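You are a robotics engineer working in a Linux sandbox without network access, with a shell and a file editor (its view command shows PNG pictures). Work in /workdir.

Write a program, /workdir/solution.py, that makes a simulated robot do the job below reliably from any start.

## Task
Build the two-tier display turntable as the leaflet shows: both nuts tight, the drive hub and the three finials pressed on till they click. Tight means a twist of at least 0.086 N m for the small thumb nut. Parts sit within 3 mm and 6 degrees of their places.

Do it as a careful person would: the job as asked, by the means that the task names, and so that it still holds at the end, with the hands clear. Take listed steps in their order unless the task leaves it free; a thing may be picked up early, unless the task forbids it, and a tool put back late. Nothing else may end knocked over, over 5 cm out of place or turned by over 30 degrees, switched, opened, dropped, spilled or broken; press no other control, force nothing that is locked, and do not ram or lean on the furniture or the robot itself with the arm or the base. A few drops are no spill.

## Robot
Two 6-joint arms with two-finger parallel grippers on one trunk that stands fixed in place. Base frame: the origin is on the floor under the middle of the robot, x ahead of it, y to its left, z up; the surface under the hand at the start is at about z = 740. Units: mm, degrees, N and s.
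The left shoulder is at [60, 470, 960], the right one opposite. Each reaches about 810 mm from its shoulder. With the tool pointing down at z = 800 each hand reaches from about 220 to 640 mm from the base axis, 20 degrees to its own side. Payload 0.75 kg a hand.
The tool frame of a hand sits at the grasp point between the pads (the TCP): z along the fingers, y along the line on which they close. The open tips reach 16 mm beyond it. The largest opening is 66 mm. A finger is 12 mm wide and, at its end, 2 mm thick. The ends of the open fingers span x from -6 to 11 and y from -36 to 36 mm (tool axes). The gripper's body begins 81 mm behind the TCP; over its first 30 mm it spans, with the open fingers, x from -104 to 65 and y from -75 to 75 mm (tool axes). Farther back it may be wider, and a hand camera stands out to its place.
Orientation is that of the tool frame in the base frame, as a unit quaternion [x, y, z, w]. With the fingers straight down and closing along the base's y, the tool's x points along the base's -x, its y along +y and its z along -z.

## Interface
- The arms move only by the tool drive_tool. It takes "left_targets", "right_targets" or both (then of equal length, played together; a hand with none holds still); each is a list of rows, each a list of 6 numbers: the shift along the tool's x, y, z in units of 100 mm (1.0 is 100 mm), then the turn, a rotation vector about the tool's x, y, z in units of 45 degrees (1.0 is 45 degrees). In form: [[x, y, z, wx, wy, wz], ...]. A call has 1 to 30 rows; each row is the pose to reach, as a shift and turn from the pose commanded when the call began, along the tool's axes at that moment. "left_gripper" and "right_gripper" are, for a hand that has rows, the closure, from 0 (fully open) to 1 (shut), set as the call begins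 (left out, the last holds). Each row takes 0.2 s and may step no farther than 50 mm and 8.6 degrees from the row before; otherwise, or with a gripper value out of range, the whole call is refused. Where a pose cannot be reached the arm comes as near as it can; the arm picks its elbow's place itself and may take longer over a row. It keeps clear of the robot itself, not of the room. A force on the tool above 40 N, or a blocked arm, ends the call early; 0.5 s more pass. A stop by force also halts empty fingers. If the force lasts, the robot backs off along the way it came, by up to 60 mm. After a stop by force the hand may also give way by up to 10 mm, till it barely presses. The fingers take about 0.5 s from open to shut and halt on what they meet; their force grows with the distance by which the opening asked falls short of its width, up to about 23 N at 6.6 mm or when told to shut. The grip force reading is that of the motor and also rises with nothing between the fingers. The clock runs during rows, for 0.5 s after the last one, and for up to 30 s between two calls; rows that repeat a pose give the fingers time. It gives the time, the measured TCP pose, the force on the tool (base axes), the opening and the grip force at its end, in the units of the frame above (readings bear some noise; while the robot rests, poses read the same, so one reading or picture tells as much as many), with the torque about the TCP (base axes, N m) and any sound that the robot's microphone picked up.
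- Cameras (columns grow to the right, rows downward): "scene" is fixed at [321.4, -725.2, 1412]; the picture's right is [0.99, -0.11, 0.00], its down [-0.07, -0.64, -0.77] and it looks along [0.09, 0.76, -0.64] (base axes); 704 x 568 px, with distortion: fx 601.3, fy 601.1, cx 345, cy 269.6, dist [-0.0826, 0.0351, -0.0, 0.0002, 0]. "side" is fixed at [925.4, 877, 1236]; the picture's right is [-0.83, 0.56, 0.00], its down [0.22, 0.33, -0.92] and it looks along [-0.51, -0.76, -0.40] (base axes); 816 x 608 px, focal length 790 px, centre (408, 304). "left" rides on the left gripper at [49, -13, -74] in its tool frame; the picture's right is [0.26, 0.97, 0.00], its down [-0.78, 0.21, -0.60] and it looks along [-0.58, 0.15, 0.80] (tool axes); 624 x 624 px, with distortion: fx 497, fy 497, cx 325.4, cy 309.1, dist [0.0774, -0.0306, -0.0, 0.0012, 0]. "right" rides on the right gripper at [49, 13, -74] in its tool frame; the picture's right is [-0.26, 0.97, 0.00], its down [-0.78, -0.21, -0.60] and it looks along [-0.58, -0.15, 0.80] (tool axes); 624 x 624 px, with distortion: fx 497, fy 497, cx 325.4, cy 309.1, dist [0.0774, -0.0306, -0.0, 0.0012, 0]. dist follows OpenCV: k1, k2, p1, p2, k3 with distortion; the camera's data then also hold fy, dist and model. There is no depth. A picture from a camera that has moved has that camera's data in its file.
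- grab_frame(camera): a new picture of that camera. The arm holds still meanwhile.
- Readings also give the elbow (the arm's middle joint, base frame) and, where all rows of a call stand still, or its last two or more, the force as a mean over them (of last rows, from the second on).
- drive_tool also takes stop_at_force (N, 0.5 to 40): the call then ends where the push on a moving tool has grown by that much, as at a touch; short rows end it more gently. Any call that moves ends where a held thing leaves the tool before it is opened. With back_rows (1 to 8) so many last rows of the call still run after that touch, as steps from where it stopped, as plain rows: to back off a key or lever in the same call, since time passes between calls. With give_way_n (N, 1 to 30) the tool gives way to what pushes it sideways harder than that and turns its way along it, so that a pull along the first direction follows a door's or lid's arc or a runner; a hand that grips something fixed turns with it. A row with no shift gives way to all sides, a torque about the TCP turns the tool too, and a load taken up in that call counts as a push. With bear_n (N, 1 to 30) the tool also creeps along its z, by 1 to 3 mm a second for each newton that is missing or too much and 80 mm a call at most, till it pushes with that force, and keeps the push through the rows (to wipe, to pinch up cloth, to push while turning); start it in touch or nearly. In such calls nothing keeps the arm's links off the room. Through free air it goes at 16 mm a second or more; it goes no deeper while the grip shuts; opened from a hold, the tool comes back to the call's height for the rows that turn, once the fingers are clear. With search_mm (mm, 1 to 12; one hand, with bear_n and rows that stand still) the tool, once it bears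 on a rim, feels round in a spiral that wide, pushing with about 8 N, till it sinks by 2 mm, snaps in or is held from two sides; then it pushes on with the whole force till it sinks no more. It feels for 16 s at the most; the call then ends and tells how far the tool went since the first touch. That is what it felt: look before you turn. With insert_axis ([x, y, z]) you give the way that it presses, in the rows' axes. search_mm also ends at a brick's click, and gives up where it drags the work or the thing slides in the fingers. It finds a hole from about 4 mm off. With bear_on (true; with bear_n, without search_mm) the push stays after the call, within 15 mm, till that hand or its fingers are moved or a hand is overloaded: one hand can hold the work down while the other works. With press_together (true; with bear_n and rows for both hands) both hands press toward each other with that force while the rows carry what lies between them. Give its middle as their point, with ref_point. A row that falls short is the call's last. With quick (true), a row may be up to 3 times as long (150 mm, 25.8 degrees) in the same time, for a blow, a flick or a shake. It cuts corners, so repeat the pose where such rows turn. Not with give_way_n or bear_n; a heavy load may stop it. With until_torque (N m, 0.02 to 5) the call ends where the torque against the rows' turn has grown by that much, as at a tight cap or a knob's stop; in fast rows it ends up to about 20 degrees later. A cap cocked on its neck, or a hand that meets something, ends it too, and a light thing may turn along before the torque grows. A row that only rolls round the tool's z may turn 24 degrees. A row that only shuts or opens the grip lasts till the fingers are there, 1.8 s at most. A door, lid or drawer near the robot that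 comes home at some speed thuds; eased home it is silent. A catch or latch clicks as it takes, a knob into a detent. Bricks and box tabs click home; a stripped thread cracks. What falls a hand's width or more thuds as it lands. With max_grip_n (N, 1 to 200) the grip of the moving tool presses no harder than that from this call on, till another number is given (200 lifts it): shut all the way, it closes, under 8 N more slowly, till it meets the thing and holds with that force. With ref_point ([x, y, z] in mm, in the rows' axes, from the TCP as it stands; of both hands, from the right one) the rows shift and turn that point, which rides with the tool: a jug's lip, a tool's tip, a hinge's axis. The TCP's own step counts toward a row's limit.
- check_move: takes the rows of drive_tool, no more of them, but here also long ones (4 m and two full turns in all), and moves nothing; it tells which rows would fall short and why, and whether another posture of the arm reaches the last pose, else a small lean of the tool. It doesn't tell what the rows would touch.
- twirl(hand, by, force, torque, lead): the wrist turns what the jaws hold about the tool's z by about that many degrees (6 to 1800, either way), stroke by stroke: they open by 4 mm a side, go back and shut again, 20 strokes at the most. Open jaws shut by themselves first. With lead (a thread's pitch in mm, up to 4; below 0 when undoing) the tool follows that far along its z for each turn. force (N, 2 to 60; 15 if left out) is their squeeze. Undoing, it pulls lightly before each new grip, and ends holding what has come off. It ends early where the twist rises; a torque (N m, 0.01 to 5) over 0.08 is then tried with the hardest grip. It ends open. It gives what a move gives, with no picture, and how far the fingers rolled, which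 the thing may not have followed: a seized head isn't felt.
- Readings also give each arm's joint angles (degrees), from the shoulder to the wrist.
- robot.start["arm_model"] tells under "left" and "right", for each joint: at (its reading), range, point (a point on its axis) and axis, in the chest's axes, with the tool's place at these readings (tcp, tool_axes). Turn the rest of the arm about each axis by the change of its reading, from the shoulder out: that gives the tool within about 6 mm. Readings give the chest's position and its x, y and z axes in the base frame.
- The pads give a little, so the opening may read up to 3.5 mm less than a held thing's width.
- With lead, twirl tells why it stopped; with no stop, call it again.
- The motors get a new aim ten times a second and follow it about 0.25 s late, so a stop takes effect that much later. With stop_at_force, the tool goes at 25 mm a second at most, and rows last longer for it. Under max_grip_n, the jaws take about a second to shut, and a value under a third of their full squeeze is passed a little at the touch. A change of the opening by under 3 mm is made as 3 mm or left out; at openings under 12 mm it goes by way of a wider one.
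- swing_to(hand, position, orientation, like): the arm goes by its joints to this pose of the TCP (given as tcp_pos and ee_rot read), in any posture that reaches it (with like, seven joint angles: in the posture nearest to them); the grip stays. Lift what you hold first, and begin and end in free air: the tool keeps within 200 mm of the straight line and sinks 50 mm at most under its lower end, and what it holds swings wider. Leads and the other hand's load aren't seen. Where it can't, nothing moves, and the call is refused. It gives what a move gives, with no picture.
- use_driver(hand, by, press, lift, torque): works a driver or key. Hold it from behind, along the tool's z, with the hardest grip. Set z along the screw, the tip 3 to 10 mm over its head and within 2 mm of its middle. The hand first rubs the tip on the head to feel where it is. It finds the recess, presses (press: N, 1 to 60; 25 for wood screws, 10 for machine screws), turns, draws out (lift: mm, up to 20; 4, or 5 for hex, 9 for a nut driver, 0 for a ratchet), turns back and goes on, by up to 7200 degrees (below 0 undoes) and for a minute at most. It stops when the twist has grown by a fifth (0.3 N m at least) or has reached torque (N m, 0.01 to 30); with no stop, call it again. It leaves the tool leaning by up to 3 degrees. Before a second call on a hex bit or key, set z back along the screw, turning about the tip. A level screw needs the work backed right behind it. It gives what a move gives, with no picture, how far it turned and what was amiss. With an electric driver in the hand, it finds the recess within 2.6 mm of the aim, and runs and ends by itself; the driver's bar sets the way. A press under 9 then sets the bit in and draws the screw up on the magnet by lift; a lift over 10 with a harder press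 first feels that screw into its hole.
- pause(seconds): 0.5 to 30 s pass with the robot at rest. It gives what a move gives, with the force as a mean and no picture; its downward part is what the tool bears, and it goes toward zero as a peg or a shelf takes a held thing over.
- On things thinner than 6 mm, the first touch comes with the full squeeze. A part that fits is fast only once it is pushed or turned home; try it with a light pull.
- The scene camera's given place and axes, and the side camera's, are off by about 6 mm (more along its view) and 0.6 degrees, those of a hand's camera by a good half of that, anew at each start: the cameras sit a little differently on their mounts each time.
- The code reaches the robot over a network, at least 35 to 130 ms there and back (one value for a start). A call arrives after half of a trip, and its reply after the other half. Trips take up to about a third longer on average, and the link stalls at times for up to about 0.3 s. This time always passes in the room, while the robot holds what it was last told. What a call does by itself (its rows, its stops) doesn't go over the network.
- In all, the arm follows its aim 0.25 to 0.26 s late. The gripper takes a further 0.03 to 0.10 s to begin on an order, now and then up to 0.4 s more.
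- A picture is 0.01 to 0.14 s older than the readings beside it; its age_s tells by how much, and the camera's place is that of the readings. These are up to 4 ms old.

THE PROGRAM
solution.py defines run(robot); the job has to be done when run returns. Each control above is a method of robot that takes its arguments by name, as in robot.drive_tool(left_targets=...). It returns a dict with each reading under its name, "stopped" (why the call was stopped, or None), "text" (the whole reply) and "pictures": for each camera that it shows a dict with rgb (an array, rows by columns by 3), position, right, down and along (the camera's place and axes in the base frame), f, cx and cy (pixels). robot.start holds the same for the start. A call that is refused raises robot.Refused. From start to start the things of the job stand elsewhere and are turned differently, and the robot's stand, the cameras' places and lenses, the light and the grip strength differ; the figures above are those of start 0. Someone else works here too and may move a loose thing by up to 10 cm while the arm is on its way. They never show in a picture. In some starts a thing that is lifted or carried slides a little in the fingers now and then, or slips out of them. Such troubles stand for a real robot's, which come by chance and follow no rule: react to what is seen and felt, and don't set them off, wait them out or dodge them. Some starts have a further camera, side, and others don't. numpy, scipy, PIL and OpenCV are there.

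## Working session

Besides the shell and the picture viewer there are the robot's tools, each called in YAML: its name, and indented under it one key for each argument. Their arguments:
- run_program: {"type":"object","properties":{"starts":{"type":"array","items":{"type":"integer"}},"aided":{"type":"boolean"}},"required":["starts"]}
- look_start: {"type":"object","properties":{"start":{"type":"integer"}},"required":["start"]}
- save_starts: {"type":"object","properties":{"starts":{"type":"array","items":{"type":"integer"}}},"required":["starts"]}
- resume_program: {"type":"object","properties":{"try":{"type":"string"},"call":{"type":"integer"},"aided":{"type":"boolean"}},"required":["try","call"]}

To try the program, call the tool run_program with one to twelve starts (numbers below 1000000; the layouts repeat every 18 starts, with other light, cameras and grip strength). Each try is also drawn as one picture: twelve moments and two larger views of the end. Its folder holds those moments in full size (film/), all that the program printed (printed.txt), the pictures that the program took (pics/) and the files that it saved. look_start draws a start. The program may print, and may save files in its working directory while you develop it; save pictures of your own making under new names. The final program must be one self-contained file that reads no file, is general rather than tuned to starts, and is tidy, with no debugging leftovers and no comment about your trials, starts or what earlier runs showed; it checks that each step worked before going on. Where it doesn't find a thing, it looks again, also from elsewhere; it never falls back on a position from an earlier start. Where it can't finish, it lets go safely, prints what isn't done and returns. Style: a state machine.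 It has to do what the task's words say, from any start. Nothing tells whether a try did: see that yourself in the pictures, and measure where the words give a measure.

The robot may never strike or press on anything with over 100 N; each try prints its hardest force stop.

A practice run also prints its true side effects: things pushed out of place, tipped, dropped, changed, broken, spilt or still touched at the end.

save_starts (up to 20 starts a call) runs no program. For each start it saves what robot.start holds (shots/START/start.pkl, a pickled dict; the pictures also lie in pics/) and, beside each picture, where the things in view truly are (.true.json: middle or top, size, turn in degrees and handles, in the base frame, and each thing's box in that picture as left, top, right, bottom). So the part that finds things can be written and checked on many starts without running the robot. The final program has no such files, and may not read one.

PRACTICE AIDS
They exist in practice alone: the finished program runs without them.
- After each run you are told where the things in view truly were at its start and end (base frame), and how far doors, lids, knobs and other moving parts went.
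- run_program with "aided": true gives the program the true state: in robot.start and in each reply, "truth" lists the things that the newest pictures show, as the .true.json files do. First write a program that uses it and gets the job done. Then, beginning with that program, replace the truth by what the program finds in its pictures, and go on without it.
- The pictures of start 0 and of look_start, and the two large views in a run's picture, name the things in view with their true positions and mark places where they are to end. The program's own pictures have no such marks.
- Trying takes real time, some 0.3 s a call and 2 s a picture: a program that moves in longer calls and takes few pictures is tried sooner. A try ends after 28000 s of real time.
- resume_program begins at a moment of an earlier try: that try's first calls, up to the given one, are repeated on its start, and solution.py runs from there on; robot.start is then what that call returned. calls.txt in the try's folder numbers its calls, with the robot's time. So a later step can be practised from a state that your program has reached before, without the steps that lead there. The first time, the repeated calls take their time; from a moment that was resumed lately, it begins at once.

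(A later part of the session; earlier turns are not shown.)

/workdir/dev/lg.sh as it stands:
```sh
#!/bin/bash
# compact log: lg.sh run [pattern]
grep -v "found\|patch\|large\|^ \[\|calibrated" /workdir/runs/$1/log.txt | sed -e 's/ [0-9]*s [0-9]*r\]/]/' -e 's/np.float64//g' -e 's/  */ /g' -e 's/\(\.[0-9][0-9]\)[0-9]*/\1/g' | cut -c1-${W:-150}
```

```bash
cd /workdir; for s in 1 5; do W=130 dev/lg.sh 025_start$s | grep -v "creep\|step\|again\|REPLY.*None" | head -62; echo; done
```

```text
[63] plan motor [318. 16. 771.] left to [498. 79. 765.] True costs 0.4 1.2 tilt 5
[65] relocate motor 0.57 333 [ 0.06 0.25 0.52 0.34 -0.11 0.14]
[70] relocate motor 0.57 331 [ 0.11 0.19 0.03 0.01 0.01 -0.04]
[74] grip at [0.47 1.23]
[75] gripped 48.1 49.3
[80] held 0.67 [-0.29 -0.15 -0.1 0.09 0.13 -0.09]
[80] anchor base 0.74 369 [ 0.07 -0.02 0.19 0.04 0.1 0. ]
[83] held 0.65 [ 0.01 -0. -0.02 0.04 -0.01 0.01]
[83] anchor base 0.73 355 [ 0.03 0.07 0.35 0.03 0.11 -0. ]
[96] inserted [0.18 0.16]
[102] anchor base 0.71 527 [-0.15 0.37 0.21 0.07 0.1 0.04]
[102] gauge motor 0.6 281 [-0.12 0.45 0.26] [-0.06 -0.11 -0.04]
[102] plan nut [ 446. -323. 759.] right to [325. -40. 753.] False costs 0.0 10.4 tilt 0
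[105] relocate nut 0.65 118 [ 0.84 0.25 0.22 0.37 -0.06 0. ]
[111] relocate nut 0.57 118 [ 0.2 0.18 -0.27 0.48 -0.57 0. ]
[116] grip at [0.37 1.41]
[117] gripped 13.9 15.1
[122] held 0.73 [ 1.22 -0.48 -1.6 0.68 -0.69 -0. ]
[125] held 0.72 [ 0.02 0.01 -0.07 0.11 0.02 0. ]
[128] inserted [1.24 0.68]
[134] relocate nut 0.65 117 [-0.65 0.11 -0.08 -0.07 -0.42 -0. ]
[134] plan nut [325. -40. 760.] left to [527. 79. 784.] True costs 0.1 8.5 tilt 5
[137] relocate nut 0.53 117 [ 0.4 -0.57 -0.65 -0.31 0.68 -0. ]
[142] relocate nut 0.43 117 [-0.19 0.35 0.19 -0.15 0.61 -0. ]
[145] grip at [-0.61 0.36]
[146] gripped 14.2 15.1
[151] held 0.75 [-1.71 0.34 0.35 -0.01 2.75 -0.01]
[151] anchor base 0.69 443 [-0.13 -0.31 0.01 0.03 0.07 0.01]
[156] held 0.79 [-0.03 0.09 0.16 0.12 -0.2 -0.02]
[156] anchor base 0.69 400 [0.19 0.17 0.1 0.01 0.07 0. ]
[159] inserted [4.3 0.28]
[165] anchor base 0.68 518 [-0.61 0.22 0.49 0.09 0.1 0.03]
[165] gauge nut 0.66 118 [0.13 0.03 4.48] [ 0.29 -0.92 -0. ]
[167] anchor base 0.7 573 [ 0.25 -0.36 0.01 -0.15 -0.06 -0.09]
[167] gauge nut 0.58 86 [-0.09 0.31 1.48] [-1.48 -0.77 0. ]
[174] stroke 0 1.48 0 15.4
[179] anchor base 0.69 471 [ 0.07 0.31 0.17 -0.2 -0.02 -0.07]
[179] gauge nut 0.67 117 [ 0.31 -0.42 4.52] [ 1.18 0.46 -0. ]
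[185] stroke 1 4.52 0 14.6
[190] anchor base 0.7 478 [-0.19 0.14 0.13 -0.22 -0. 0.09]
[190] gauge nut 0.65 117 [ 0.32 -0.49 4.29] [ 1.57 1.01 -0. ]
[191] stroke 2 4.29 0 14.4
[196] anchor base 0.71 489 [ 0.08 -0.22 0.42 -0.21 0. -0.04]
[196] gauge nut 0.69 116 [ 0.06 -0.49 3.59] [ 1.33 1.22 -0. ]
[201] stroke 3 3.59 0 14.4
[206] anchor base 0.71 487 [-0.11 0.39 0.3 -0.2 0.04 -0. ]
[206] gauge nut 0.62 110 [-0.26 0.17 0.19] [-2.36 -0.04 -0. ]
[214] stroke 4 0.19 0 15.2
[219] anchor base 0.7 462 [ 0.35 -0.04 -0.08 -0.23 0.03 0.01]
[219] gauge nut 0.59 117 [ 0.18 -0.32 1.74] [-2. -0.64 0. ]
[223] stroke 5 1.74 0 14.6
[228] anchor base 0.7 461 [-0.07 0.1 0.23 -0.2 0.02 0.02]
[228] gauge nut 0.59 117 [ 0.25 -0.24 1.02] [-2.13 -0.15 -0. ]
[231] stroke 6 1.02 0 14.8
[236] anchor base 0.71 488 [-0.41 -0.02 0.31 -0.22 0.08 0.04]
[236] gauge nut 0.58 110 [ 0.23 -0.18 0.34] [-1.78 -0.5 0. ]
[243] stroke 7 0.34 0 15.0
[244] REPLY drive_tool stopped in row 21 (left hand): the held thing left the tool; the commanded pose is now the measured one ['s
[248] anchor base 0.59 354 [ 1.22 -1.79 0.2 -0.09 0.07 0.5 ]
[248] gauge nut 0.62 103 [ 0.32 -0.19 1.48] [ 1.31 0.79 -0. ]
[253] stroke 8 1.48 0 15.0
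[254] REPLY drive_tool stopped in row 24 (left hand): the held thing left the tool; the commanded pose is now the measured one ['s

[64] plan motor [657. 213. 767.] left to [488. 172. 762.] True costs 7.6 7.0 tilt 35
[67] relocate motor 0.61 297 [-0.39 -0.2 0.27 0.25 0.31 0.07]
[70] relocate motor 0.65 277 [ 0.01 0.1 0. -0.04 -0.01 0.01]
[73] grip at [0.67 0.92]
[74] gripped 48.4 49.3
[79] held 0.76 [ 0.22 -1.12 0.03 -0.52 -0.15 0.7 ]
[79] anchor base 0.8 248 [ 0.25 0.25 0.02 -0. -0.03 -0.04]
[82] held 0.76 [-0.11 0.06 -0.04 -0.21 0.49 -0.05]
[82] anchor base 0.78 231 [ 0.1 -0.37 0.15 -0. 0.02 -0.01]
[92] inserted [0.49 0.51]
[98] anchor base 0.77 455 [ 0.12 -0.2 -0.1 -0.05 -0.02 0.03]
[98] gauge motor 0.66 256 [ 0.37 -0.36 0.41] [0.13 0.01 0.12]
[98] plan nut [341. 181. 755.] left to [517. 172. 781.] True costs 0.0 0.1 tilt 0
[100] relocate nut 0.59 117 [-0.03 0.21 -0.01 -0.63 -0.09 0. ]
[103] relocate nut 0.5 117 [-0.28 -0.06 0.38 -0.53 -0.2 0. ]
[105] grip at [-0.08 0.61]
[106] gripped 14.2 15.1
[111] held 0.69 [-1.38 -0.4 0.77 -0.04 3.39 -0.01]
[111] anchor base 0.72 397 [ 0.01 -0.33 0.18 0.07 0.11 0.07]
[116] held 0.71 [ 0.06 -0.05 -0.05 -0.15 -0.17 0.01]
[116] anchor base 0.72 395 [0.01 0.27 0.53 0.07 0.14 0.01]
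[123] inserted [4.08 0.97]
[129] anchor base 0.74 432 [-0.86 0.42 -0.14 0.08 0.12 0.01]
[129] gauge nut 0.58 117 [-0.06 0.09 4.83] [ 0.21 -1.28 0. ]
[131] anchor base 0.69 674 [ 0.02 0.31 -0.11 -0.07 -0.06 -0.05]
[131] gauge nut 0.63 117 [0.35 0.15 4.66] [-0.99 -1.21 -0. ]
[135] stroke 0 4.66 0 13.9
[139] anchor base 0.69 492 [ 0.57 -0.02 0.23 -0.12 -0.05 0.07]
[139] gauge nut 0.63 117 [ 0.07 -0.24 4.35] [ 1.07 0.93 -0. ]
[144] stroke 1 4.35 0 14.1
[148] anchor base 0.68 491 [ 0.41 0.04 -0.1 -0.1 -0.05 -0.15]
[148] gauge nut 0.67 117 [ 0.26 -0.12 4.03] [ 1.26 1.06 -0. ]
[153] stroke 2 4.03 0 14.2
[157] anchor base 0.66 486 [ 0.31 0.4 0.01 -0.09 -0.08 0.01]
[157] gauge nut 0.67 117 [ 0.02 -0.28 3.27] [0.83 1.18 0. ]
[165] stroke 3 3.27 0 14.2
[169] anchor base 0.68 500 [-0.46 -1.01 -0.05 -0.13 -0.04 0.02]
[169] gauge nut 0.66 117 [ 0.01 -0.15 2.47] [ 1.03 0.69 -0. ]
[173] stroke 4 2.47 0 14.1
[177] anchor base 0.63 503 [-0.68 0.93 0.15 -0.32 -0.12 -0.12]
[177] gauge nut 0.65 110 [0.48 0.04 0.65] [-0.19 -0.88 -0. ]
[183] stroke 5 0.65 0 13.9
[187] anchor base 0.62 480 [ 0.35 0.65 -0.28 -0.3 -0.08 0.12]
[187] gauge nut 0.57 109 [ 0.47 -0.21 0.33] [-0.72 -1.33 0. ]
[192] stroke 6 0.33 0 14.2
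[196] anchor base 0.61 481 [ 0.13 -0.22 -0.17 -0.29 -0.05 0.08]
[196] gauge nut 0.61 110 [ 0.58 -0.21 0.09] [-0.51 -0.97 -0. ]
[204] stroke 7 0.09 0 14.2
[205] REPLY swing_to stopped (left hand): the held thing left the tool; the commanded pose is now the measured one ['stopped (left
[209] anchor base 0.15 603 [ 7.85 -0.63 -1.04 -0.13 -0.03 -0.72]
[209] gauge nut 0.0 62 [0.16 0.1 2.05] [-0.16 0.25 -0. ]
[219] stroke 8 0.09 0 0.0
[223] anchor base 0.25 245 [ 7.06 1.98 -1.34 -0.27 -0.02 0.59]
[223] gauge nut 0.0 89 [-0.02 0.27 2.43] [-0.32 0.08 -0. ]
[232] stroke 9 0.09 0 0.0
[236] anchor base 0.26 595 [ 8.12 -1.74 -2.36 -0.54 -0.38 -0.48]
[236] gauge nut 0.0 53 [-0.03 -0.02 1.67] [ 0.09 -0.05 -0. ]
[245] stroke 10 0.09 0 0.0
[249] anchor base 0.27 197 [ 6.76 2.89 -0.05 -0.07 -0.09 -0.03]
[249] gauge nut 0.02 117 [ 0.04 -0.19 -0.8 ] [ 0.05 0.1 -0. ]
[258] stroke 11 0.09 0 0.0
[262] anchor base 0.14 238 [ 4.69 1.02 0.66 0.03 -0.1 0.63]
```

```bash
cd /workdir; awk -F'[][ ]' '$2>=178 && $2<=206' runs/025_start5/trace.txt | sed 's/  */ /g; s/q\[.*\(-\?[0-9]\+\.[0-9]*\) *\] lag/ lag/' | cut -c1-170; grep REFUSED runs/025_start1/log.txt | head -3 | cut -c1-300; ls runs | tail -12; ls dev
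```

```text
[178 299.9] l p[517.9 171.7 804.8]  lag[ 0.1 0.71 0.37 -0.03 -0.24 -0.03] w24.0 F[0.5, -0.7, 1.4] T[0.01, -0.08, -0.03]
[179 300.9] l p[516.9 173.1 801.6]  lag[ 0.19 0.34 -0.01 -0.05 0. -0.03] w24.0 F[4.3, -3.6, 3.0] T[0.07, 0.24, 0.04]
[180 301.8] l p[516.7 173.6 800.3]  lag[ 0.14 0.43 0.19 -0.17 -0.31 0.03] w24.0 F[1.5, -1.6, 2.0] T[0.05, -0.09, -0.02]
[181 303.4] l p[516.7 173.6 800.2]  lag[ 0.09 0.46 0.16 -0.01 -0.26 -0.26] w13.9 F[-7.1, 3.7, 2.4] T[-0.04, -0.39, -0.03]
[182 304.2] l p[516.8 173.5 800. ]  lag[-0.03 1.61 0.33 0.04 -0.07 -0.07] w13.9 F[-3.4, 2.1, -2.1] T[-0.26, -0.15, -0.03]
[183 306.7] l p[517.1 174.1 800. ]  lag[-0.06 1.61 0.33 -0.08 -0.06 0.63] w13.9 F[3.3, -1.0, -0.8] T[-0.04, 0.2, 0.08]
[184 310.8] l p[516.2 172.9 799.3]  lag[0.05 1.76 0.13 0.26 0.16 0.21] w13.8 F[13.9, -9.5, 3.9] T[0.19, 0.42, 0.05]
[185 312.4] l p[516.5 173.1 799.3]  lag[ 0.05 1.82 0.01 0.14 0.25 -0.19] w23.8 F[-3.9, 2.9, -1.6] T[-0.2, -0.14, 0.05]
[186 317.1] l p[516. 173.8 799.4]  lag[-0.04 1.58 0.33 -0.03 0.21 -0.18] w23.8 F[-8.6, 5.7, -1.4] T[-0.15, -0.28, -0.02]
[188 318.1] l p[516. 173.9 799.3]  lag[-0.02 2.42 0.09 0.11 0.09 0.07] w23.8 F[5.2, -3.5, -3.9] T[-0.1, 0.02, 0.03]
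[189 319.0] l p[516.3 174.6 799.4]  lag[ 0.07 2.99 -0.32 0.18 0.49 0.21] w23.8 F[13.8, -9.7, -4.1] T[0.05, 0.18, 0.07]
[190 320.6] l p[516.7 174.4 800.3]  lag[ 0.1 2.77 -0.06 0.07 0.18 -0.1 ] w14.2 F[17.8, -11.7, -0.2] T[0.0, 0.37, 0.02]
[191 321.5] l p[516.7 174.3 800.4]  lag[-0.01 1.67 0.2 -0.01 0.1 0.08] w14.2 F[9.0, -5.5, 0.2] T[0.27, 0.27, 0.0]
[192 323.5] l p[516.9 173.8 800.8]  lag[-0. 1.66 0.15 0.07 0.08 0.58] w14.2 F[1.6, 0.5, 1.0] T[-0.04, 0.01, 0.06]
[193 327.6] l p[516. 173. 799.8]  lag[ 0.03 1.9 -0.03 0.21 0.37 0.12] w13.9 F[12.7, -8.5, 2.8] T[0.19, 0.38, 0.08]
[194 329.3] l p[516.5 173.4 799.8]  lag[ 0.04 1.89 -0. -0.02 0.3 0.11] w23.8 F[8.6, -5.3, -0.2] T[0.27, 0.18, 0.02]
[195 333.9] l p[515.3 174. 799. ]  lag[-0.01 1.67 0.37 0.01 0.26 -0.19] w23.8 F[-6.7, 4.0, -2.4] T[-0.15, -0.07, -0.01]
[197 335.1] l p[516.4 174.1 799. ]  lag[ 0.19 3.03 -0.25 0.09 0.38 0.1 ] w23.8 F[13.3, -9.6, -3.1] T[0.03, 0.13, 0.06]
[198 336.1] l p[517. 173.4 801.1]  lag[ 0.24 2.82 -0.19 0.09 0.24 0. ] w23.8 F[16.6, -11.4, -3.5] T[0.15, 0.29, 0.05]
[199 336.9] l p[517.7 173.7 800.7]  lag[ 0.1 0.79 0.34 -0.02 -0.34 -0.13] w23.8 F[8.0, -6.3, 1.2] T[0.25, 0.23, 0.02]
[200 337.8] l p[516.7 175.1 799.7]  lag[ 0.22 0.43 0.12 -0.11 -0.08 -0.06] w23.8 F[2.5, -1.3, 2.6] T[-0.05, 0.06, 0.04]
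[201 338.6] l p[516.2 174.1 799.6]  lag[ 0.11 1.05 0.7 -0.01 0.01 -0.24] w23.8 F[-10.0, 5.9, 0.7] T[0.08, -0.07, -0.02]
[202 340.3] l p[516.4 174.2 799.7]  lag[ 0.1 1.05 0.68 -0.02 0. 0.14] w14.2 F[-9.4, 7.0, 0.1] T[-0.03, 0.14, -0.03]
[203 341.1] l p[516.4 174.3 799.6]  lag[ 0.02 1.66 0.25 0.04 0.09 -0.03] w14.2 F[-5.1, 3.3, -1.8] T[-0.25, -0.23, -0.03]
[204 343.4] l p[516.8 174.6 799.5]  lag[-0.01 1.66 0.27 -0.04 0.01 0.26] w14.2 F[5.0, -3.1, -0.9] T[0.23, 0.31, -0.01]
[205 346.8] l p[522.4 181.5 804.3]  lag[-1.1 2.05 -1.48 0.66 2.07 52.09] w0.0 F[6.3, -4.2, 0.2] T[0.16, 0.12, -0.02]
[206 347.9] l p[522.5 181.6 804.3]  lag[ 0.02 1.67 0.24 -0. 0.09 0.28] w0.0 F[-4.5, 3.1, -1.7] T[-0.18, -0.21, 0.05]
[174 256s 248r] REFUSED swing_to it found no way there; nothing moved
[185 276s 269r] REFUSED swing_to it found no way there; nothing moved
[191 293s 287r] REFUSED swing_to it found no way there; nothing moved
018_start8
019_start1
019_start5
019_start8
020_start8
021_start8
022_start8
023_start8
024_start8
025_start1
025_start5
025_start8
__pycache__
an1.py
an10.py
an11.py
an12.py
an13.py
an2.py
an3.py
an4.py
an5.py
an6.py
an7.py
an8.py
an9.py
base.py
base1.pkl
c2.py
cal1.pkl
cal1.py
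cam.py
d.py
fing.py
fing2.py
h1.py
h2.py
head.py
k1.py
k2.py
kin.py
lg.sh
mont.py
n1.py
n2.py
n3.py
n4.py
p1.py
parts.py
pm.py
s1.py
s10.pkl
s2.py
sol_dev.py
t.py
tr.py
v
v1.py
v2.py
v3.py
v4.py
v5.py
```

```bash
cd /workdir; cat src/e_chain.py; sed 's/  */ /g' runs/023_start8/log.txt | cut -c1-200 | tail -50
```

```text
from d_parts import *  # dev

# ---------------------------------------------------------------------------
# Kinematics of the two arms
# ---------------------------------------------------------------------------

UPPER_ARM, FOREARM, WRIST_TO_TCP, UPPER_ARM_KINK = 305.94, 300.0, 199.7, 11.31
JOINT_LOW = np.array([-170.0, -100.0, 31.0, -100.0, 12.0, -170.0])
JOINT_HIGH = np.array([170.0, 67.0, 160.0, 100.0, 123.0, 170.0])
FLANGE = ry(-90) @ TOOL_DOWN @ shift(z=WRIST_TO_TCP)


class Chain:
    """The six joints of one arm, from the shoulder to the wrist."""

    def __init__(self, side):
        self.sign = -1 if side == 'left' else 1
        self.shoulder = np.array([60.0, -470.0 * self.sign, 960.0])

    def frames(self, q):
        """The pose of each joint after its turn, then that of the tool."""
        q = np.transpose(q)
        waist = shift(*self.shoulder) @ rz(self.sign * q[0])
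        upper = waist @ ry(q[1] + UPPER_ARM_KINK)
        fore = upper @ shift(z=UPPER_ARM) @ ry(q[2] - UPPER_ARM_KINK - 90)
        roll = fore @ shift(FOREARM) @ rx(self.sign * q[3])
        pitch = roll @ ry(q[4])
        twist = pitch @ rx(self.sign * q[5])
        return waist, upper, fore, roll, pitch, twist, twist @ FLANGE

    def forward(self, q):
        return self.frames(q)[-1]

    def inverse(self, poses):
        """Joint angles for a tool pose, or for an array of them."""
        wrist = poses[..., :3, 3] - WRIST_TO_TCP * poses[..., :3, 2] - self.shoulder
        bearing = np.arctan2(wrist[..., 1], wrist[..., 0])
        slope = np.arctan2(np.hypot(wrist[..., 0], wrist[..., 1]), wrist[..., 2])
        d = np.clip(np.linalg.norm(wrist, axis=-1), 50, UPPER_ARM + FOREARM - 0.1)
        upper = slope - np.arccos((UPPER_ARM**2 + d**2 - FOREARM**2) / (2 * UPPER_ARM * d))
        fore = slope + np.arccos((FOREARM**2 + d**2 - UPPER_ARM**2) / (2 * FOREARM * d))
        c, s = np.cos(bearing), np.sin(bearing)
        x = np.stack([c * np.sin(fore), s * np.sin(fore), np.cos(fore)], -1)
        y = np.stack([-s, c, 0 * c], -1)
        hand = np.stack([x, y, np.cross(x, y)], -2) @ poses[..., :3, :3] @ FLANGE[:3, :3].T
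        q = np.stack([self.sign * bearing, upper, fore - upper,
                      self.sign * np.arctan2(hand[..., 1, 0], -hand[..., 2, 0]),
                      np.arccos(np.clip(hand[..., 0, 0], -1, 1)),
                      self.sign * np.arctan2(hand[..., 0, 1], hand[..., 0, 2])], -1)
        return np.degrees(q) + [0, -UPPER_ARM_KINK, UPPER_ARM_KINK, 0, 0, 0]

    def axes(self, frames):
        columns = ((2, self.sign), (1, 1), (1, 1), (0, self.sign), (1, 1), (0, self.sign))
        return np.array([f[:3, i] * sign for f, (i, sign) in zip(frames, columns)])

    def jacobian(self, q):
        """The tool's shift (mm) and turn (degrees) in base axes for each degree of each joint."""
        frames = self.frames(q)
        axes = self.axes(frames)
        levers = frames[-1][:3, 3] - np.array([f[:3, 3] for f in frames[:6]])
        return np.c_[np.radians(np.cross(axes, levers)), axes].T

    def load(self, q, payload=0.0):
        """The torque (N m) that gravity puts on each joint."""
        frames = self.frames(q)
        axes, origins = self.axes(frames), np.array([f[:3, 3] for f in frames[:6]])
        torque = np.zeros(6)
        for mass, link, centre in ((0.8, 1, (0, 0, 214)), (0.75, 2, (180, 0, 0)), (0.8, 6, (0, 0, -115)),
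                                   (payload, 6, (0, 0, 15))):
            moments = np.cross(apply(frames[link], centre) - origins, -UP * mass * 0.00981)
            torque += (moments * axes).sum(1) * (np.arange(6) <= link)
        return torque
[299 492s 3r] anchor base 0.5 341 [ 0.46 0.85 2.96 0.02 -0.43 -0.42]
[300 493s 3r] step 25 [25.63 0.69]
[301 494s 4r] step 12 [12.31 1.13]
[302 495s 4r] again [12.69 0.83]
[306 499s 11r] REPLY drive_tool stopped in row 3 (left hand): the torque grew by the amount asked; the commanded pose is now the measured one ['stopped in row 3 (left hand): the torque grew by the amo
[307 500s 13r] twist 0.04 True -8.0 lag 0.41 [-0.01, 0.1, 0.0] [-0.08, -0.19, 0.12] 13.9 28.0 [-2. 0.6]
[314 507s 23r] REPLY drive_tool stopped in row 3 (left hand): the torque grew by the amount asked; the commanded pose is now the measured one ['stopped in row 3 (left hand): the torque grew by the amo
[315 508s 25r] twist 0.06 True -9.6 lag 0.1 [-0.1, -0.18, 0.0] [-0.13, -0.04, -0.01] 13.9 27.8 [1. 0.5]
[327 519s 44r] REPLY drive_tool stopped in row 3 (left hand): the torque grew by the amount asked; the commanded pose is now the measured one ['stopped in row 3 (left hand): the torque grew by the amo
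[328 520s 47r] twist 0.08 True -12.4 lag 0.17 [0.05, 0.23, 0.0] [-0.1, -0.22, 0.09] 13.9 27.8 [-1.2 2.2]
[337 529s 58r] REPLY drive_tool stopped in row 3 (left hand): the torque grew by the amount asked; the commanded pose is now the measured one ['stopped in row 3 (left hand): the torque grew by the amo
[338 530s 60r] twist 0.1 True -11.4 lag 0.18 [0.02, 0.16, 0.01] [0.08, 0.02, 0.05] 13.9 28.1 [-0.5 0.4]
[344 539s 74r] REPLY drive_tool stopped in row 8 (left hand): the torque grew by the amount asked; the commanded pose is now the measured one ['stopped in row 8 (left hand): the torque grew by the amo
[345 540s 75r] twist 0.12 True -54.3 lag 0.03 [-0.09, -0.01, 0.01] [-0.12, 0.0, 0.07] 14.2 28.3 [1. 1.3]
[355 552s 101r] REPLY drive_tool stopped in row 8 (left hand): the torque grew by the amount asked; the commanded pose is now the measured one ['stopped in row 8 (left hand): the torque grew by the am
[356 553s 105r] twist 0.14 True -46.5 lag 0.2 [-0.2, -0.17, -0.01] [0.01, -0.02, 0.01] 13.9 28.6 [0.9 0.7]
[364 565s 123r] twist 0.17 False -79.4 lag 0.57 [-0.02, 0.12, 0.01] [0.0, -0.14, 0.12] 13.9 28.6 [0.2 1. ]
[373 579s 141r] twist 0.2 False -79.3 lag 0.71 [-0.17, -0.21, 0.03] [-0.08, -0.24, 0.15] 13.9 28.0 [0.2 1.5]
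[379 589s 154r] twist 0.25 False -79.0 lag 1.05 [0.04, 0.16, -0.02] [-0.15, -0.02, 0.21] 13.9 27.9 [0.4 1. ]
[386 599s 168r] twist 0.4 False -79.3 lag 0.67 [-0.01, 0.17, -0.02] [-0.09, -0.27, 0.1] 13.9 28.0 [-0.7 1.1]
```

```bash
cd /workdir; cat src/h_find.py; sed -n 1,153p src/i_spot.py
```

```text
from g_world import *  # dev

# ---------------------------------------------------------------------------
# Finding large things in pictures, and calibrating the arms on them
# ---------------------------------------------------------------------------

MAT_COLOUR = np.array([1.12, 1.0, 0.825])


def peaks(view, kind, level, face, yaws, count=3):
    """Likely poses of a flat thing at a level, from the edges of its face at that height."""
    grid = np.stack(np.meshgrid(*[np.arange(-450, 450, 2.5)] * 2, [0], indexing='ij'), -1)[:, :, 0]
    grid += view.on_level(view.middle, level + face)
    uv = view.project(grid)
    lab = sample(cv2.GaussianBlur(view.lab, (0, 0), 1.2), uv)
    gx, gy = np.gradient(lab, axis=(0, 1))
    scale = view.bare_of_fingers(uv) / ((gx**2 + gy**2).sum(2) + (0.04 * (lab[..., 0] + 30))**2)
    fields = [cv2.GaussianBlur(np.float32(f.sum(2) * scale), (0, 0), 1.0) for f in (gx**2 - gy**2, 2 * gx * gy)]
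    edges = kind.shape.edges
    edges = edges[(np.abs(edges[:, 2] - face) < 4.5) & (np.abs(edges[:, 5]) < 0.1)]
    reach = int(np.abs(edges[:, :2]).max() * 1.45 / 2.5) + 1
    best, best_yaw = np.full(uv.shape[:2], -1.0), np.zeros(uv.shape[:2])
    for yaw in yaws:
        cells = np.round(apply(rz(yaw), edges[:, :3])[:, :2] / 2.5).astype(int) + reach
        angle = 2 * (np.arctan2(edges[:, 4], edges[:, 3]) + np.radians(yaw + 90))
        score = 0
        for field, weight in zip(fields, (np.cos(angle), np.sin(angle))):
            kernel = np.zeros((2 * reach + 1,) * 2, np.float32)
            np.add.at(kernel, tuple(cells.T), weight / len(edges))
            score = score + cv2.filter2D(field, -1, kernel, borderType=cv2.BORDER_CONSTANT)
        best_yaw[score > best] = yaw
        best = np.maximum(best, score)
    found = []
    for _ in range(count):
        i, j = np.unravel_index(best.argmax(), best.shape)
        found.append((float(best[i, j]), shift(*grid[i, j, :2], level) @ rz(best_yaw[i, j])))
        best[max(i - 8, 0):i + 9, max(j - 8, 0):j + 9] = -1
    return found


def best_yaw(view, kind, pose, others=()):
    """A disc's pose, turned about its axis to where its three holes or sleeves show."""
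    edges = view.edges(kind.shape, pose, others)
    holes = kind.shape.edges[np.abs(np.linalg.norm(kind.shape.edges[:, :2], axis=1) - PILLAR_RADIUS) < 10]
    holes = Edges(holes[:, :3], holes[:, 3:], [np.full(len(holes), None)] * 2, None)
    if len(edges.points) < 8:
        return pose
    scores = []
    for yaw in range(-60, 60, 2):
        seen = view.bare_of_fingers(view.project(apply(pose @ rz(yaw), holes.points)))
        scores.append((view.match(holes, pose @ rz(yaw), 1.5)[2] * seen).sum())
    return pose @ rz(2 * int(np.argmax(scores)) - 60)


def fit_large(view, kind, guess, reach, others=()):
    """A large thing in a view, from a guess that may be off by some pixels and, at first, in size."""
    best = None
    for nearer in (0, 12, -12, 24, -24):
        towards = unit(view.pose[:3, 3] - guess[:3, 3]) * nearer
        pose = view.slide(kind.shape, shift(*towards) @ guess, reach, others)[0]
        loose = doubt(pose, [20, 20, 20, 6, 6, 6])
        pose = view.fit(kind.shape, pose, loose, (10, 8, 6, 4, 3, 2, 1.5), others).pose
        if kind is not BASE:
            pose = best_yaw(view, kind, pose, others)
        fit = view.fit(kind.shape, pose, loose, (3, 1.5, 1.2), others)
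        if best is None or fit.score > best.score:
            best = fit
        if best.score > 0.55:
            break
    return best


def find_large(views, kind):
    """The best sighting of the base, the platter or the tier in some views, as (view, fit), or None."""
    face = {BASE: 4, PLATTER: 6, TIER: 4.9}[kind]
    yaws, turns = (range(-45, 45, 6), (0, 90, 180, 270)) if kind is BASE else (range(0, 120, 10), (0,))
    options = [(score, k, pose) for k, view in enumerate(views)
               for score, pose in peaks(view, kind, TABLE_TOP + 19, face, yaws, 2)]
    found = []
    for _, k, pose in sorted(options, key=lambda option: -option[0])[:5]:
        fit = max((fit_large(views[k], kind, pose @ rz(yaw), 8) for yaw in turns), key=lambda fit: fit.score)
        log('large', kind.name, k, round(_, 2), round(fit.score, 2), fit.count, to_twist(fit.pose))  # dev
        if fit.score > 0.45 and fit.count > 0.3 * len(kind.shape.edges) and abs(fit.pose[2, 3] - pose[2, 3]) < 35:
            found.append((views[k], fit))
            if fit.score > 0.65:
                break
    return max(found, key=lambda sighting: sighting[1].score, default=None)


def fit_fingers(arm, view):
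    """The camera's pose on the gripper from the fingers' edges, and how well they fit."""
    view = copy(view)
    view.pose, view.blockers, pose = arm.listed_mount, [], np.eye(4)
    stiffness = doubt(pose, [4, 4, 4, 0.4, 0.4, 0.4])
    fit = view.fit(finger_shape(round(view.width)), pose, stiffness, (30, 20, 12, 6, 3, 1.5, 1.2))
    return inv(fit.pose) @ arm.listed_mount, fit.score


def mat_balance(sightings):
    """The gains that give the mat around the sighted things its known colour."""
    colours = []
    for view, thing, fit in sightings:
        ring = [polar(thing.kind.shape.radius + r, a) for r in (20, 35, 50) for a in range(0, 360, 6)]
        ring = np.c_[fit.pose[:2, 3] + ring, np.full(len(ring), fit.pose[2, 3] - PLATE)]
        uv = view.project(ring)
        colours.append(sample(view.rgb, uv[None])[0, view.bare_of_fingers(uv)] + 4)
    colours = np.concatenate(colours)
    return MAT_COLOUR / np.median(colours / colours[:, 1:2], axis=0)


def sight_landmarks(views, landmarks, reach):
    """The (view, landmark, fit) sightings of landmarks that lie within some pixels of where they are expected."""
    sightings = []
    for view in views:
        for thing in landmarks:
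            if view.bare_of_fingers(view.project(thing.centre) + np.array([[0, 0], [0, -60]])).any():
                fit = fit_large(view, thing.kind, thing.pose, reach)
                if fit.score > 0.45 and fit.count > 0.25 * len(thing.kind.shape.edges):
                    fit.pose = thing.kind.nearest(fit.pose, thing.pose)
                    sightings.append((view, thing, fit))
    return sightings


def adjust(arms, landmarks, sightings):
    """Finds the arms' errors and the poses of level landmarks from (view, landmark, fit) sightings."""
    arm_of = np.array([arms.index(view.arm) for view, _, _ in sightings])
    mark_of = [landmarks.index(thing) for _, thing, _ in sightings]
    joints = np.array([view.q for view, _, _ in sightings])
    cameras = np.array([inv(fit.pose) @ view.pose for view, _, fit in sightings])
    stretch = 1 + 2 * ramp(joints[:, 2], 60, 35)
    weights = np.array([np.linalg.cholesky(inv(inv(fit.information) + np.diag(np.repeat([0.25 * s, 0.05], 3)**2))).T
                        for (_, _, fit), s in zip(sightings, stretch)])
    level = [shift(*thing.pose[:3, 3]) @ rz(heading(thing.pose[:, 0])) for thing in landmarks]
    per_arm = [1.5, 1.5, 1.5, 5, 4, 4] + [8] * 3 + [1] * 3 + [0.6, 0.6, 0.6, 0.12, 0.12, 0.08]
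    expected = np.r_[per_arm, per_arm, np.tile([30, 30, 30, 0.05, 0.05, 10], len(landmarks))]

    def adopt(x):
        for arm, (offsets, place, mount) in zip(arms, x[:36].reshape(2, 3, 6)):
            arm.offsets, arm.drift, arm.footing = offsets, place[:3], shift(*place[3:])
            arm.mount = to_pose(mount) @ arm.finger_mount
        for thing, pose, change in zip(landmarks, level, x[36:].reshape(-1, 6)):
            thing.pose = pose @ to_pose(change)

    def misses(x):
        adopt(x)
        seen_from = np.zeros_like(cameras)
        for i, arm in enumerate(arms):
            seen_from[arm_of == i] = arm.tool(joints[arm_of == i]) @ arm.mount
        marks = np.array([thing.pose for thing in landmarks])[mark_of]
        twists = to_twist(cameras @ inv(seen_from) @ marks)
        twists[:, 5] = wrap(twists[:, 5], np.array([thing.kind.period for thing in landmarks])[mark_of])
        return np.r_[(weights @ twists[..., None]).ravel(), x / expected]

    x = least_squares(misses, 0 * expected, x_scale=expected, loss='soft_l1', f_scale=20, max_nfev=30).x
    x = least_squares(misses, x, x_scale=expected, loss='cauchy', f_scale=3, max_nfev=30).x
    log('calibrated', len(sightings), 'rms', misses(x)[:-len(x)].reshape(-1, 6).std(1).round(1), x[:36].reshape(6, 6),  # dev
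        [to_twist(t.pose) for t in landmarks])  # dev
    adopt(x)
from h_find import *  # dev

# ---------------------------------------------------------------------------
# Finding small parts by their colour and telling how they lie
# ---------------------------------------------------------------------------

PATCH_AREAS = {'green': (150, 3500), 'blue': (150, 3000), 'red': (150, 1100), 'orange': (70, 900),
               'brass': (45, 900), 'grey': (50, 420)}
SMALL_KINDS = (MOTOR, BRACKET, HUB, CRADLED, ROLLER, NUT, FINIAL, STANDING, PILLAR)


def patches(view, colour, level, mask):
    """The middles of the patches of a colour that have about a part's size."""
    shown = np.uint8(view.colour(colour) > 0.55) & mask
    if colour == 'grey':
        shown &= view.lab[..., 0] > 70
    shown = cv2.morphologyEx(cv2.morphologyEx(shown, cv2.MORPH_OPEN, np.ones((2, 2))), cv2.MORPH_CLOSE, np.ones((5, 5)))
    found = []
    for outline in cv2.findContours(shown, cv2.RETR_EXTERNAL, cv2.CHAIN_APPROX_SIMPLE)[0]:
        hull = cv2.moments(cv2.convexHull(outline))
        if hull['m00'] > 25:
            middle = np.array([hull['m10'], hull['m01']]) / hull['m00']
            point = view.on_level(middle, level + (66 if colour == 'grey' else 12))
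            low, high = PATCH_AREAS[colour]
            if low < hull['m00'] / view.scale_at(point)**2 < high and norm(point - view.pose[:3, 3]) < 620:
                found.append(middle)
    return found


def overlap(view, kind, pose, others=()):
    """How well the picture's colours around a part agree with its outline, from 0 to 1."""
    shape, centre = kind.shape, apply(pose, kind.shape.painted)
    span = np.linspace(-1, 1, 32) * ((12 if kind.colour == 'grey' else shape.radius) + 2) * view.scale_at(centre)
    uv = view.project(centre) + np.stack(np.meshgrid(span, span), -1)
    like = sample(view.colour(kind.colour), uv).ravel()
    uv = uv.reshape(-1, 2)
    rays = view.rays(uv)
    distance, which = shape.cast(apply(inv(pose), view.pose[:3, 3]), rays @ pose[:3, :3])
    hit = np.isfinite(distance)
    painted = hit & np.array([colour is not None for colour in shape.colours])[which]
    other = view.depth(rays, list(others), 1.0)
    counts = view.bare_of_fingers(uv) & np.where(hit, painted & (other > distance - 2), np.isinf(other))
    if (painted & counts).sum() < 15:
        return 0.0
    inside, outside = like[counts & painted], like[counts & ~painted]
    return float(inside.sum() / (len(inside) + outside.sum()))


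def explained(view, kind, pose, others=()):
    """The share of the picture's edges within a part's outline that are the part's own."""
    centre = apply(pose, kind.shape.centre)
    span = np.arange(-1, 1, 1 / 24) * (kind.shape.radius + 1) * view.scale_at(centre)
    uv = view.project(centre) + np.stack(np.meshgrid(span, span), -1)
    change = sum((sample(view.lab, uv + step) - sample(view.lab, uv - step))**2 for step in np.eye(2)).sum(2).ravel()
    change /= (sample(view.lab, uv)[..., 0].ravel() + 30)**2
    uv = uv.reshape(-1, 2)
    rays = view.rays(uv)
    distance = view.depth(rays, [(kind.shape, pose)], 0.7)
    inside = (distance < view.depth(rays, view.blockers + list(others), 1.5))
    own = view.locate(view.edges(kind.shape, pose, others), pose)[0]
    if not len(own) or not inside.any():
        return 0.0
    weight = (change / (change + 0.08**2))[inside]**2
    return float(weight @ np.exp(-0.5 * (KDTree(own).query(uv[inside])[0] / 2)**2) / weight.sum())


def on_ground(pose, sideways=8, up=3.0, tilt=0.7, turned=20):
    return doubt(pose, [sideways, sideways, up, tilt, tilt, turned])


def refine(view, kind, pose, reach, others=(), tilt=0.7, up=3.0):
    """Fits a part that lies within some mm of a pose; the score also counts its colour."""
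    scale = view.scale_at(apply(pose, kind.shape.centre))
    factor = min(1, 1.6 / scale)
    coarse, stiffness = view.shrunk(factor), on_ground(pose, 2 * reach + 4, up, tilt)
    start = coarse.slide(kind.shape, pose, 2 * int(reach * coarse.f / view.f * scale / 2 + 1), others)[0]
    ray = apply(start, kind.shape.centre) - view.pose[:3, 3]
    start = shift(*(ray * (pose[2, 3] - start[2, 3]) / ray[2])) @ start
    fit = coarse.fit(kind.shape, start, stiffness, (3, 2, 1.3), others)
    fit = view.fit(kind.shape, fit.pose, stiffness, (2.5, 1.5, 1.2), others, start)
    fit.score *= overlap(view, kind, fit.pose, others)**0.7
    return fit


def identify(view, kind, uv, level, others=()):
    """Fits of a kind of part to a patch of its colour: lying on a level as usual, and in any way that fits better."""
    scale = view.scale_at(view.on_level(uv, level + 10))
    coarse, options = view.shrunk(min(1, 1.4 / scale)), []
    for rest in kind.rests:
        upright, scored, fits = abs(rest[2, 2]) > 0.99, [], []
        for yaw in range(0, max(kind.period, 1) if upright else 360, 15):
            middle = apply(rz(yaw) @ rest, kind.shape.painted)
            pose = shift(*(view.on_level(uv, level + middle[2]) - middle)) @ rz(yaw) @ rest
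            scored.append(coarse.slide(kind.shape, pose, 8 if kind is MOTOR else 4, others))
        for pose, _ in sorted(scored, key=lambda option: -option[1])[:3]:
            fits.append(refine(view, kind, placed(pose, [*pose[:2, 3], level + rest[2, 3]]), 3, others))
            fits[-1].rank = fits[-1].score * explained(coarse, kind, fits[-1].pose, others)
        options.append(max(fits, key=lambda fit: fit.rank))
    rivals = sorted((fit for fit in options[1:] if fit.rank > options[0].rank), key=lambda fit: -fit.rank)
    return options[:1] + rivals[:2]


def share_seen(view, kind, pose, others=()):
    """The share of a part that lies in the picture and is not hidden."""
    corners = apply(pose, kind.shape.corners[::len(kind.shape.corners) // 24 + 1])
    if apply(inv(view.pose), corners)[:, 2].min() < 20:
        return 0.0
    return float(view.sees(0.9 * corners + 0.1 * corners.mean(0), others).mean())


def merge(kind, pose, fits, stiffness):
    """The pose that agrees best with a first one and with fits from several views."""
    slop = np.diag(np.repeat([0.8, 0.3], 3)**2)
    twists = [to_twist(inv(pose) @ kind.nearest(fit.pose, pose)) for fit in fits]
    weights = [inv(inv(fit.information) + slop) * fit.score for fit in fits]
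    trust = np.ones(len(fits))
    for _ in range(5):
        change = np.linalg.solve(stiffness + sum(t * w for t, w in zip(trust, weights)),
                                 sum(t * w @ twist for t, w, twist in zip(trust, weights, twists)))
        trust = [1 / (1 + (twist - change) @ w @ (twist - change) / 6) for w, twist in zip(weights, twists)]
    return pose @ to_pose(change)


def confirm(views, kind, pose, others=()):
    """A part's fit to all the views that should show it."""
    centre = apply(pose, kind.shape.centre)
    views = [view for view in views if view.scale_at(centre) > 0.85 and share_seen(view, kind, pose, others) > 0.75]
    views = sorted(views, key=lambda view: -view.scale_at(centre))[:5]
    if not views:
        return Fit(pose, 0.0, 0, None)
    fits = [refine(view, kind, pose, 7, others, tilt=8 if kind is MOTOR else 0.7, up=6) for view in views]
    best = sorted(zip(fits, views), key=lambda pair: -pair[0].score)[:3]
    shares = [explained(view.shrunk(1.4 / view.scale_at(centre)), kind, fit.pose, others) for fit, view in best]
    found = Fit(merge(kind, pose, fits, on_ground(pose, 20, 6, 20)), np.mean([fit.score for fit, _ in best]), 0, None)
    found.rank = found.score * np.sqrt(np.mean(shares))
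    return found


def fit_held(view, kind, pose):
    """Fits a part between the fingers, where it may have slid or swivelled."""
    scale = view.scale_at(apply(view.tool, TIP))
    coarse, fine, pivot = view.shrunk(1.5 / scale), view.shrunk(3.5 / scale), view.tool @ shift(*TIP - 4 * UP)
    best = None
    for pitch in (0, -10, 10, -25, 25):
        start = pivot @ ry(pitch) @ inv(pivot) @ pose
        stiffness = doubt(start, [6, 0.7, 6, 1.5, 8, 3], pivot)
        fit = coarse.fit(kind.shape, coarse.slide(kind.shape, start, 8)[0], stiffness, (3, 2, 1.3), (), start)
        fit = fine.fit(kind.shape, fit.pose, stiffness, (2.5, 1.5, 1.2), (), start)
        best = fit if best is None or fit.score > best.score + 0.03 else best
        if best.score > 0.55:
            break
    show(view, [(kind.shape, best.pose)], f'held {best.score:.2f}')  # dev
    return best
```

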